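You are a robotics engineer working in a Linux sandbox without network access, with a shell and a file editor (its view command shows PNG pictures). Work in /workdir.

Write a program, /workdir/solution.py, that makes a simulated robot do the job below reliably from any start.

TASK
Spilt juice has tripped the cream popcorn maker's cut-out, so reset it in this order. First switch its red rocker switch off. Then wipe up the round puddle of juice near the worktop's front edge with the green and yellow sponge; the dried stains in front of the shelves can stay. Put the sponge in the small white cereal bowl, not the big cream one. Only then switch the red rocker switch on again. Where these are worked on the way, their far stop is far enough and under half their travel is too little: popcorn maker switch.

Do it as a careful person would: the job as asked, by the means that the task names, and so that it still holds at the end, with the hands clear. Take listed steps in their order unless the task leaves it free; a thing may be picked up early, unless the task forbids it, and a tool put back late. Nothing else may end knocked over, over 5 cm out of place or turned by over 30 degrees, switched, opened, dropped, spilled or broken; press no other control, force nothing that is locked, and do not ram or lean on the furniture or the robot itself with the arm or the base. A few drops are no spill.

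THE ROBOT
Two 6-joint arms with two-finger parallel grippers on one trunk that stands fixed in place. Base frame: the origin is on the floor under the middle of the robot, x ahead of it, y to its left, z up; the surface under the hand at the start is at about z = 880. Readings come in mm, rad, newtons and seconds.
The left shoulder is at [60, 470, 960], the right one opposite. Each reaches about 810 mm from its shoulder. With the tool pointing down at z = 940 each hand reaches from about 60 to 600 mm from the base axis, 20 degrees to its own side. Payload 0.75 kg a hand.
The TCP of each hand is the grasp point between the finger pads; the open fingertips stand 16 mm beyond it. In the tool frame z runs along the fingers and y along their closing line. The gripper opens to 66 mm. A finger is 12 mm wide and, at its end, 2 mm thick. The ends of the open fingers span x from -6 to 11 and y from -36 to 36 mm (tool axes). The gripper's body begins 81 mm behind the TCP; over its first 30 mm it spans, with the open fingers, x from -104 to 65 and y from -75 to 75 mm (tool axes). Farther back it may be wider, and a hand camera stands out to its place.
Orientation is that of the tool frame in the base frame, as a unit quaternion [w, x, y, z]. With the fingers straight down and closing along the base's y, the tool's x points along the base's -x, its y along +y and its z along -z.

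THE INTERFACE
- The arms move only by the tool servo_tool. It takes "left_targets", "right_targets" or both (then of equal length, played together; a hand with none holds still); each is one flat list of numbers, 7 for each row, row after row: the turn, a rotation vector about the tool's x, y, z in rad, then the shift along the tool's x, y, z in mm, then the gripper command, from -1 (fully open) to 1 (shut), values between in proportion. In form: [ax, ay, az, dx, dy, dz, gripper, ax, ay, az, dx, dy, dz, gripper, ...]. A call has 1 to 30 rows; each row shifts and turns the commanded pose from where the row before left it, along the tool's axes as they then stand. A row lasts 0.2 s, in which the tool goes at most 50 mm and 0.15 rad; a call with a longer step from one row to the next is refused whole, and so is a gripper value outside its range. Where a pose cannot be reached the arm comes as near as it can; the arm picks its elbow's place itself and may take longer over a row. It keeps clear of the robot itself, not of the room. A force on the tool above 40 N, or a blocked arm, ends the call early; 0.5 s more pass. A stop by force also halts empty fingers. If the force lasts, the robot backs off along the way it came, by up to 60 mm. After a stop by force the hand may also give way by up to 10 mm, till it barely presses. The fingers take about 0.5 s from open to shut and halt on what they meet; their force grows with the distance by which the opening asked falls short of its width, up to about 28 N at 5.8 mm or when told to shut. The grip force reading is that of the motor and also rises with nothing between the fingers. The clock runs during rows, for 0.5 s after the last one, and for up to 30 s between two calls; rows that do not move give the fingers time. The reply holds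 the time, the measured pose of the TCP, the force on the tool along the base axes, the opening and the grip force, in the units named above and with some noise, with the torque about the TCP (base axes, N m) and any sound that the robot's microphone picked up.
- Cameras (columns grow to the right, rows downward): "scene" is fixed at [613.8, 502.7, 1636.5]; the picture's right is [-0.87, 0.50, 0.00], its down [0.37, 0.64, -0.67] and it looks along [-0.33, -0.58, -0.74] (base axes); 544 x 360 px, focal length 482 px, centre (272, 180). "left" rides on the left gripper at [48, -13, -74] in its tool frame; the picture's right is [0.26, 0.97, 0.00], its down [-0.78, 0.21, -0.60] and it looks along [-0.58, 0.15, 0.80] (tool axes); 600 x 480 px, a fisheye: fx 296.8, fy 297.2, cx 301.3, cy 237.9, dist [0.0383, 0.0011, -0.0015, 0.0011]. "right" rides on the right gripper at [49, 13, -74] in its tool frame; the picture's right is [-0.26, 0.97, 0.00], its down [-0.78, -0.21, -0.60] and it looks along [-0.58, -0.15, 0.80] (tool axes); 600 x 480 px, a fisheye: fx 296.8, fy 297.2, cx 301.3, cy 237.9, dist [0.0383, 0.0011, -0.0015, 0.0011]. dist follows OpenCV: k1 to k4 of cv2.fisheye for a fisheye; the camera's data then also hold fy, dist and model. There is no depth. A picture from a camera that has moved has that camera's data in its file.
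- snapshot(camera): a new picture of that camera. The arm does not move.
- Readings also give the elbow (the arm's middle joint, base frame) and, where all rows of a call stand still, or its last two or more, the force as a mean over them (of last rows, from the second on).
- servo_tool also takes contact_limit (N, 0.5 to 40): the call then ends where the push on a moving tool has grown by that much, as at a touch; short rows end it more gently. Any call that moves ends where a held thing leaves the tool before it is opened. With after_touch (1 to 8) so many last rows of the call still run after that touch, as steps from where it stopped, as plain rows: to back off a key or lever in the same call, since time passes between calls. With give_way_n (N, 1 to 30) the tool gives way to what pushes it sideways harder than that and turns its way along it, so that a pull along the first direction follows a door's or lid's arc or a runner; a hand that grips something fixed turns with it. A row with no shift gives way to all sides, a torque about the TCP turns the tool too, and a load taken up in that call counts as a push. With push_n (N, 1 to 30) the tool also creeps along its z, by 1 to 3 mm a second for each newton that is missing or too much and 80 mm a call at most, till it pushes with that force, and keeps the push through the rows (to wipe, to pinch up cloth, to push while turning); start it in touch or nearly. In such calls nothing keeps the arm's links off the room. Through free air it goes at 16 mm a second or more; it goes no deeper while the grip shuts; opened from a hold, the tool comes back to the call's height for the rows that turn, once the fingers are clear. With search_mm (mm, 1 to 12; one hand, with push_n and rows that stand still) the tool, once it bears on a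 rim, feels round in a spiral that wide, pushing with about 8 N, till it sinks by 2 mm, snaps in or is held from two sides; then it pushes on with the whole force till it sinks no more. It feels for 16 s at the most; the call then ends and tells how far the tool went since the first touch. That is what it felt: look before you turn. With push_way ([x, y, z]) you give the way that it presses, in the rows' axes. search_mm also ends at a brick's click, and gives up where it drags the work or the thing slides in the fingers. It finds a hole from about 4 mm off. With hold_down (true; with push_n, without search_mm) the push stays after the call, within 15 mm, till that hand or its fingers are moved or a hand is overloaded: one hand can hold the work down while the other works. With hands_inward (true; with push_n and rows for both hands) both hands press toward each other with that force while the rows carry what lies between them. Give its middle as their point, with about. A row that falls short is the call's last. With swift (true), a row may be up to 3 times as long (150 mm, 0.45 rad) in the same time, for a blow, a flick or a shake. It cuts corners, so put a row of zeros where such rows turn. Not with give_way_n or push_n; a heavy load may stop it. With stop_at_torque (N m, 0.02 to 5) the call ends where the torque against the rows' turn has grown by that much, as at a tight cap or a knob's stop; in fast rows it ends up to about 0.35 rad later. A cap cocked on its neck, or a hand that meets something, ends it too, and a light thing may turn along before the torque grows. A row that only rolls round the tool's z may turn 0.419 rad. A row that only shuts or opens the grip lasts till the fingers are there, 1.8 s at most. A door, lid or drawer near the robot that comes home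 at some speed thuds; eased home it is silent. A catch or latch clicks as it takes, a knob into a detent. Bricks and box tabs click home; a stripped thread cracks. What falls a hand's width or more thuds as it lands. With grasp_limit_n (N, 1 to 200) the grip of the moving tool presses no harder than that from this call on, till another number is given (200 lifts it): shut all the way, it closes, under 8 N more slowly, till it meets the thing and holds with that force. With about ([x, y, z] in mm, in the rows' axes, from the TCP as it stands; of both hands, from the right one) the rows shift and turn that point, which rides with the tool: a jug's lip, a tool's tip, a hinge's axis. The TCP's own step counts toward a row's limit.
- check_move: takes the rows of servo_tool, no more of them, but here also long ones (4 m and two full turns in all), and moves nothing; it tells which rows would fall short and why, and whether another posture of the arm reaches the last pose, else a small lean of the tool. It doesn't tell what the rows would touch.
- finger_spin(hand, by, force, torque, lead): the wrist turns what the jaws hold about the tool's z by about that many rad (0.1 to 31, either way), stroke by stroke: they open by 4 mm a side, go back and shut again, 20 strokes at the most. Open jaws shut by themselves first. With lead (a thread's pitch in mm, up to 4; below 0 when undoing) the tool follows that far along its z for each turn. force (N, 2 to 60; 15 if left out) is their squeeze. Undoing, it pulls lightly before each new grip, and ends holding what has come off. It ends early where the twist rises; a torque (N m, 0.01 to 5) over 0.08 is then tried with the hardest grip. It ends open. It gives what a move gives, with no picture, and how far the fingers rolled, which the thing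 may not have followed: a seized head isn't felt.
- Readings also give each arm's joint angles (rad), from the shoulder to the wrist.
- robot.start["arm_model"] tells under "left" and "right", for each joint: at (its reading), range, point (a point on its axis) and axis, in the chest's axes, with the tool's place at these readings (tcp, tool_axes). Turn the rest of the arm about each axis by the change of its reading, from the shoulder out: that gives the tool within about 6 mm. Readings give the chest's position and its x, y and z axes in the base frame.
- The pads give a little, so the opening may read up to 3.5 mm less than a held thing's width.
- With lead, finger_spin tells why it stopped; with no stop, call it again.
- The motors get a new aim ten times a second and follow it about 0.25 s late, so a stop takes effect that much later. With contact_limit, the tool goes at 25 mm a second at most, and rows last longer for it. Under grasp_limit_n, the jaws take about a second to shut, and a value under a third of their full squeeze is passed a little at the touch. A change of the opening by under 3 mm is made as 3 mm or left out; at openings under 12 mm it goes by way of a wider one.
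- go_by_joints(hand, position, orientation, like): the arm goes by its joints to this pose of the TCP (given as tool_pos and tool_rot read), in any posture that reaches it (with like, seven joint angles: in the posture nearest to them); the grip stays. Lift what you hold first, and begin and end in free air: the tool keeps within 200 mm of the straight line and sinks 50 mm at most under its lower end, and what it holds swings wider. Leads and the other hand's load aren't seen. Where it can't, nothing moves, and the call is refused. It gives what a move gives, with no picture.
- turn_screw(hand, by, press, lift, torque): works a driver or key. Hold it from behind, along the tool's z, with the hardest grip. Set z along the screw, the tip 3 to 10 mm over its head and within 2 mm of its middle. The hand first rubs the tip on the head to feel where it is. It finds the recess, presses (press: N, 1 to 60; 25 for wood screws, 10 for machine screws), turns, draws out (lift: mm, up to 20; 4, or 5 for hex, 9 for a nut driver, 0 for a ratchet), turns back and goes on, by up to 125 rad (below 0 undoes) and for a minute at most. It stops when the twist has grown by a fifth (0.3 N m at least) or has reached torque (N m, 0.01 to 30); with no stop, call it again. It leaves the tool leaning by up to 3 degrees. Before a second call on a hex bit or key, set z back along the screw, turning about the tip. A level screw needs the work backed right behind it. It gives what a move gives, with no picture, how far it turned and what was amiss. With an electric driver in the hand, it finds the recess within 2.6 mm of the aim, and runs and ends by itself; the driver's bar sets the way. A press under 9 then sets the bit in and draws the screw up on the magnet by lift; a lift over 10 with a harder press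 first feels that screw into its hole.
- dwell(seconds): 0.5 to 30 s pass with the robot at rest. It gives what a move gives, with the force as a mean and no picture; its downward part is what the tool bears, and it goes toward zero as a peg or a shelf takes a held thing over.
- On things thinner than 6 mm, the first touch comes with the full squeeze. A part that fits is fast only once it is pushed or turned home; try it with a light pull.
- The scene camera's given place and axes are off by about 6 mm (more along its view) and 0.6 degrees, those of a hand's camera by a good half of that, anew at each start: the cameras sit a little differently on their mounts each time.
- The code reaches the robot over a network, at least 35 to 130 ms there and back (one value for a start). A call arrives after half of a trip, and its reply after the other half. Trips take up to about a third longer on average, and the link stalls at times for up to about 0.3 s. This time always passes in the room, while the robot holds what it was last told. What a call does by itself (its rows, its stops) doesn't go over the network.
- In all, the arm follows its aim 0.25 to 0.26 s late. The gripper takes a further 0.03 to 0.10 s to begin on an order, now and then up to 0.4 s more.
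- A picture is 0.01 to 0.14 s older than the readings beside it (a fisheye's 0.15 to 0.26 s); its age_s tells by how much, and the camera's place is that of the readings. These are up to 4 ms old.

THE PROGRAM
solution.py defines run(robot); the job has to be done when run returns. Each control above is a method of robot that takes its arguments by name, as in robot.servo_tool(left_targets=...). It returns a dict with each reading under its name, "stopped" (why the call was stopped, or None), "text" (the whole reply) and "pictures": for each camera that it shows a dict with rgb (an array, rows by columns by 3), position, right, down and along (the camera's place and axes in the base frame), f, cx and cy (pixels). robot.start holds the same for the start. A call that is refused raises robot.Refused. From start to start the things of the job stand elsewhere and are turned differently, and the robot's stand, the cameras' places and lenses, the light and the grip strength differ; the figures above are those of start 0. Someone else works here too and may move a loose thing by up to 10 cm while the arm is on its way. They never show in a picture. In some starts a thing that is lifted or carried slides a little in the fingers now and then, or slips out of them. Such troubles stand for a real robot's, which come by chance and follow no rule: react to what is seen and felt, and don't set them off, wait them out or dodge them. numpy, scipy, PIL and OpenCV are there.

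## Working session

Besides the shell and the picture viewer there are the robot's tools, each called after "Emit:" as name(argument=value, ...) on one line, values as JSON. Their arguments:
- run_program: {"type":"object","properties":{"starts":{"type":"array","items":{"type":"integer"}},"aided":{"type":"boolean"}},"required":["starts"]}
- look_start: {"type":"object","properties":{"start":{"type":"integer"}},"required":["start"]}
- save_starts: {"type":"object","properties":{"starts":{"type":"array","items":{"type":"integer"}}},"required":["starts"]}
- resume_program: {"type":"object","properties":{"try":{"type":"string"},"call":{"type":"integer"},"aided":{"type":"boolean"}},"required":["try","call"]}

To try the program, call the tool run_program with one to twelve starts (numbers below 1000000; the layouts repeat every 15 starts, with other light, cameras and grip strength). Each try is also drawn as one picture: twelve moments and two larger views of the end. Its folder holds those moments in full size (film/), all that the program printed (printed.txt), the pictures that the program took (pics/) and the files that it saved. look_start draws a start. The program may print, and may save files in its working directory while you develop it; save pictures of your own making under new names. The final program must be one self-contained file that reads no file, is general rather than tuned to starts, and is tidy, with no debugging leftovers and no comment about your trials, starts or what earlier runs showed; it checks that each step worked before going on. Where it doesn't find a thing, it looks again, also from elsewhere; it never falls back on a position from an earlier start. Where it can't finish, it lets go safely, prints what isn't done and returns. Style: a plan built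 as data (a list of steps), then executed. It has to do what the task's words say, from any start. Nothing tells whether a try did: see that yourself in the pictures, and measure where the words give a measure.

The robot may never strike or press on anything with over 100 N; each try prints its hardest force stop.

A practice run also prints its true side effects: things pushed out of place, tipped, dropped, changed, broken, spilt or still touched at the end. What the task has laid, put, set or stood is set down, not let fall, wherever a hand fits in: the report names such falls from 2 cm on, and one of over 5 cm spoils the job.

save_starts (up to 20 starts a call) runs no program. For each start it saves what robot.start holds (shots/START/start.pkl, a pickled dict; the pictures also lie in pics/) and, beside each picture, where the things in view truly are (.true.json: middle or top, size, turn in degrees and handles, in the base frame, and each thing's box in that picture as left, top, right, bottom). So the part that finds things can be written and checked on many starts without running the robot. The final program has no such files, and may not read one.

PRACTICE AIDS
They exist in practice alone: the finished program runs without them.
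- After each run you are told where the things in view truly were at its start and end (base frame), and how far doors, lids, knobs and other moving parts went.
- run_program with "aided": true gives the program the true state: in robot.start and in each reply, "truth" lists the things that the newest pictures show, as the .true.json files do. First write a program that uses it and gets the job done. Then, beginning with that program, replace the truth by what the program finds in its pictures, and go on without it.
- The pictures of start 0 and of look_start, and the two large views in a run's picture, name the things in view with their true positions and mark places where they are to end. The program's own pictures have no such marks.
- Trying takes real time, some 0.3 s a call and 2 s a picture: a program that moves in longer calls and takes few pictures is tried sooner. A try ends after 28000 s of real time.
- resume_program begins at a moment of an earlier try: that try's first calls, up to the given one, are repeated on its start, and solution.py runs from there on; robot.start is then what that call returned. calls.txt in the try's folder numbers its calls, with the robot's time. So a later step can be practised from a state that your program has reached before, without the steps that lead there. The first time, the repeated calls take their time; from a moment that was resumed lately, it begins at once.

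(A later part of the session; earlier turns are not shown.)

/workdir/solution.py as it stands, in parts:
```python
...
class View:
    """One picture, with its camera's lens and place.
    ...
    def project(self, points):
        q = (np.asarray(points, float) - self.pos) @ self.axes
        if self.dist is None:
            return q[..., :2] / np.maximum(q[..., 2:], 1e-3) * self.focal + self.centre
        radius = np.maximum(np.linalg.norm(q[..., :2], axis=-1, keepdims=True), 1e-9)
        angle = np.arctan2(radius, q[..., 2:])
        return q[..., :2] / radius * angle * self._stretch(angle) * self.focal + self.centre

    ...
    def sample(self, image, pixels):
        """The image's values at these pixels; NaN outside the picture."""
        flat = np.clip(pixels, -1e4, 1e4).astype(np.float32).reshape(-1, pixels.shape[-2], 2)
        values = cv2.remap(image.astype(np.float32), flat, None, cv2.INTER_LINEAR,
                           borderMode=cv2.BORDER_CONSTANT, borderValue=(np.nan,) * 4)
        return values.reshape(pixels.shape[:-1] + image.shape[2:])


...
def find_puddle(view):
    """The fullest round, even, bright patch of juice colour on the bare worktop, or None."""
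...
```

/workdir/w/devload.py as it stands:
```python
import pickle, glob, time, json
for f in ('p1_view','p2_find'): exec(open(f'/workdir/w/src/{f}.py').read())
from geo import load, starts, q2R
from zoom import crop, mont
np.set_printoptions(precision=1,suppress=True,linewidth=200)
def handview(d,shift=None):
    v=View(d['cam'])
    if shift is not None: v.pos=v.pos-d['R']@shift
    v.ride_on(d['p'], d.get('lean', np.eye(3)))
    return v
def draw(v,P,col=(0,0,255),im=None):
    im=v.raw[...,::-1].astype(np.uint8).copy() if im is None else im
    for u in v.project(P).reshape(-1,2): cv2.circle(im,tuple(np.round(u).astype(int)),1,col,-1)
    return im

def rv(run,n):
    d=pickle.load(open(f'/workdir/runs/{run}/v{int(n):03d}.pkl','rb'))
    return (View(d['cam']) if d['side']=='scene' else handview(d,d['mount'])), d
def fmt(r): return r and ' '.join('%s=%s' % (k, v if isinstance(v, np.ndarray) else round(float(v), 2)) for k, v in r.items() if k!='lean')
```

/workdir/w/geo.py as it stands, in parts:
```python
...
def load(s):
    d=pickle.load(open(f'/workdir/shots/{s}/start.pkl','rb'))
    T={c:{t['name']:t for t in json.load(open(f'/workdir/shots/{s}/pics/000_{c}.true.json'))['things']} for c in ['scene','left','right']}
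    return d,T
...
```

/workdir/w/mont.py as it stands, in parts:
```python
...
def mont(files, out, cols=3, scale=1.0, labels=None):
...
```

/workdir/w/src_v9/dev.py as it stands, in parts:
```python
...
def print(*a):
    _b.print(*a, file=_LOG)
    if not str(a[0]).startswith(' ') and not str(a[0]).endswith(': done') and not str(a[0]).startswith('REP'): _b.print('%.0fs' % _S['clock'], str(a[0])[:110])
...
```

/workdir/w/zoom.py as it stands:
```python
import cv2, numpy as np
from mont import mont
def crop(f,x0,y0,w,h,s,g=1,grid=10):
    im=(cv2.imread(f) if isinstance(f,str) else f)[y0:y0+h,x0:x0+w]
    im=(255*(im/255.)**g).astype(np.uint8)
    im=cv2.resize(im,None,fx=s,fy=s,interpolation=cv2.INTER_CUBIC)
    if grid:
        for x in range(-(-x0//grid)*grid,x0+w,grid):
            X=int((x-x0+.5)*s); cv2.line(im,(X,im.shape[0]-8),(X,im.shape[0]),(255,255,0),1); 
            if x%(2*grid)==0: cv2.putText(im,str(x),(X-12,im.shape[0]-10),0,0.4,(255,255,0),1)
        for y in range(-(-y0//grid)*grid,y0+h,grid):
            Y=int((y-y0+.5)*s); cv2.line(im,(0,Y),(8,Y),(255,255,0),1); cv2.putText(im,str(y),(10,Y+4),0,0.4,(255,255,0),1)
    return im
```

```bash
cd /workdir/w && cat > t33.py <<'EOF'
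# t33.py RUNPREFIX: the puddle's place from the hand cameras, before the wipe and in the first clear look after it
from devload import *
import sys,os
def V(f):
    c=json.load(open(f[:-4]+'.json')); c['rgb']=cv2.imread(f)[...,::-1]; return View(c)
ims=[];names=[]
for r in sorted(glob.glob('/workdir/runs/%s_start*'%sys.argv[1])):
    fs=[f for f in sorted(glob.glob(r+'/pics/*.png')) if 'scene' not in f]
    L=[l.split() for l in open(r+'/calls.txt')]; t=[float(l[1]) for l in L]
    rub=next(i for i in range(1,len(L)) if t[i]>85 and 6.3<t[i]-t[i-1]<7.2 and L[i+1][3].startswith('se'))
    k=sum(l[3].startswith('sn') for l in L[:rub]); allf=[f for f in sorted(glob.glob(r+'/pics/*.png')) if '/000_' not in f]
    cut=os.path.basename(allf[k])
    c=[(f,find_puddle(V(f))) for f in fs[2:9]]; f0,p=min(((f,p) for f,p in c if p),key=lambda x:np.linalg.norm(V(x[0]).pos-x[1]['middle'])); m=p['middle']
    g=np.stack([*np.meshgrid(np.arange(-90,90)+m[0],np.arange(-90,90)+m[1],indexing='ij'),np.full((180,180),880.)],-1)
    f1=next(f for f in fs if os.path.basename(f)>=cut)
    ims.append(np.ascontiguousarray(np.concatenate([np.nan_to_num(v.sample(v.raw,v.project(g)))[::-1,::-1,::-1] for v in (V(f0),V(f1))],axis=1).astype(np.uint8))); names.append(r.split('start')[-1])
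mont(ims,'/tmp/a.png',4,0.9,names)
EOF
python3 t33.py 060; python3 -c "
import cv2,numpy as np
a=cv2.imread('/tmp/a.png'); b=cv2.imread('/workdir/runs/060_start148/film.png')[600:1000,:640]; c=cv2.imread(sorted(__import__('glob').glob('/workdir/runs/060_start148/film/*'))[-1])
c=cv2.resize(c,(int(c.shape[1]*400/c.shape[0]),400)); row=np.zeros((400,a.shape[1],3),np.uint8); row[:,:640]=b; w=min(c.shape[1],a.shape[1]-640); row[:,640:640+w]=c[:,:w]
cv2.imwrite('/tmp/b.png',np.vstack([a,row]))"; cmp /workdir/solution.py /workdir/runs/060_start152/solution.py && echo "solution.py is the tested file"
```

```text
solution.py is the tested file
```

View /tmp/b.png

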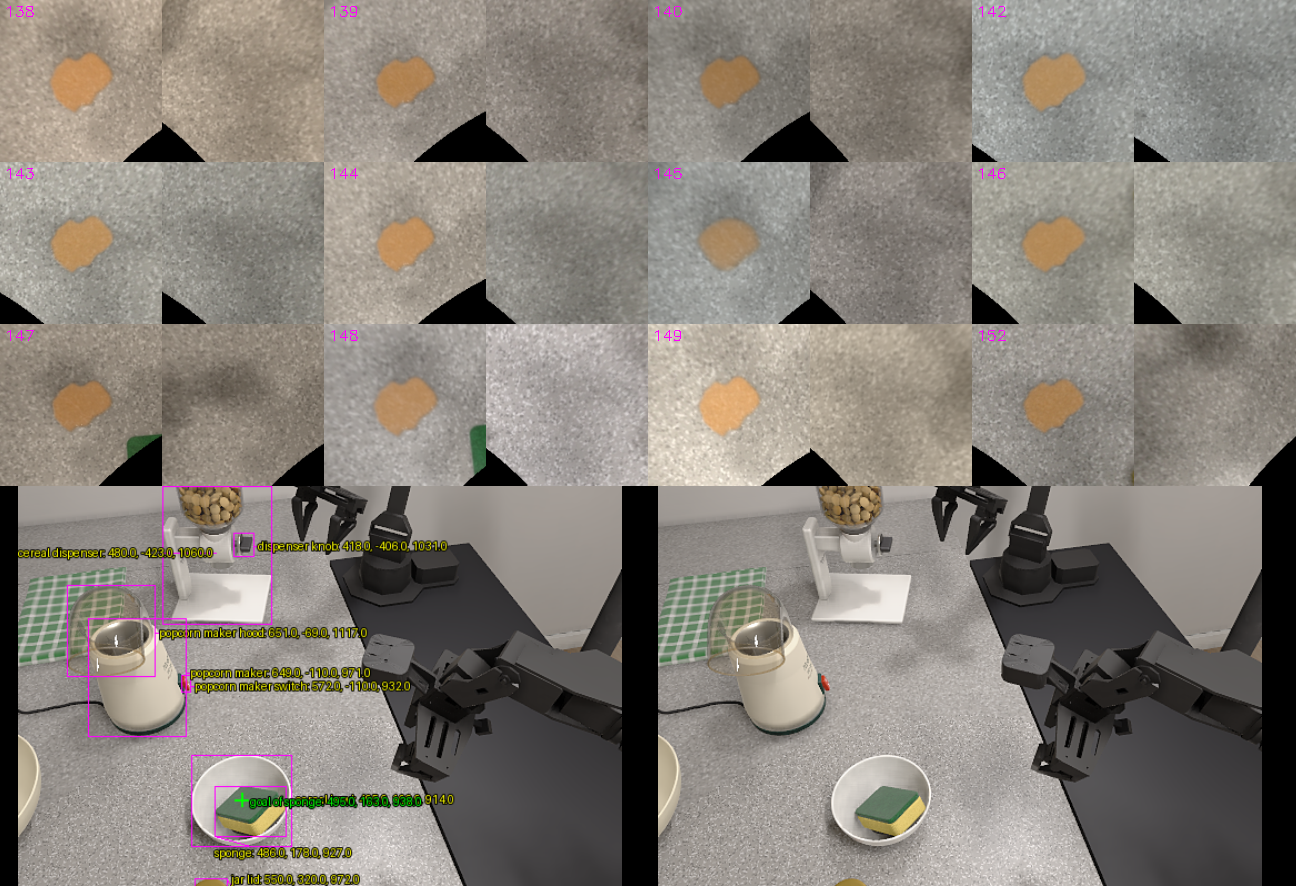

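```bash
cd /workdir && cmp solution.py w/sol_v9_final.py && echo "identical to tested copy" && python3 -c "import ast;ast.parse(open('solution.py').read());print('parses')" && wc -l solution.py && grep -nE "open\(|pickle|truth|imwrite|imread|\.save\(|np\.load" solution.py; ls runs | tail -3; ls runs/060* | head -30
```

```text
identical to tested copy
parses
1410 solution.py
060_start148
060_start149
060_start152
runs/060_start138:
calls.txt
film
film.png
pics
printed.txt
solution.py

runs/060_start139:
calls.txt
film
film.png
pics
printed.txt
solution.py

runs/060_start140:
calls.txt
film
film.png
pics
printed.txt
solution.py

runs/060_start142:
calls.txt
film
film.png
pics
printed.txt
```

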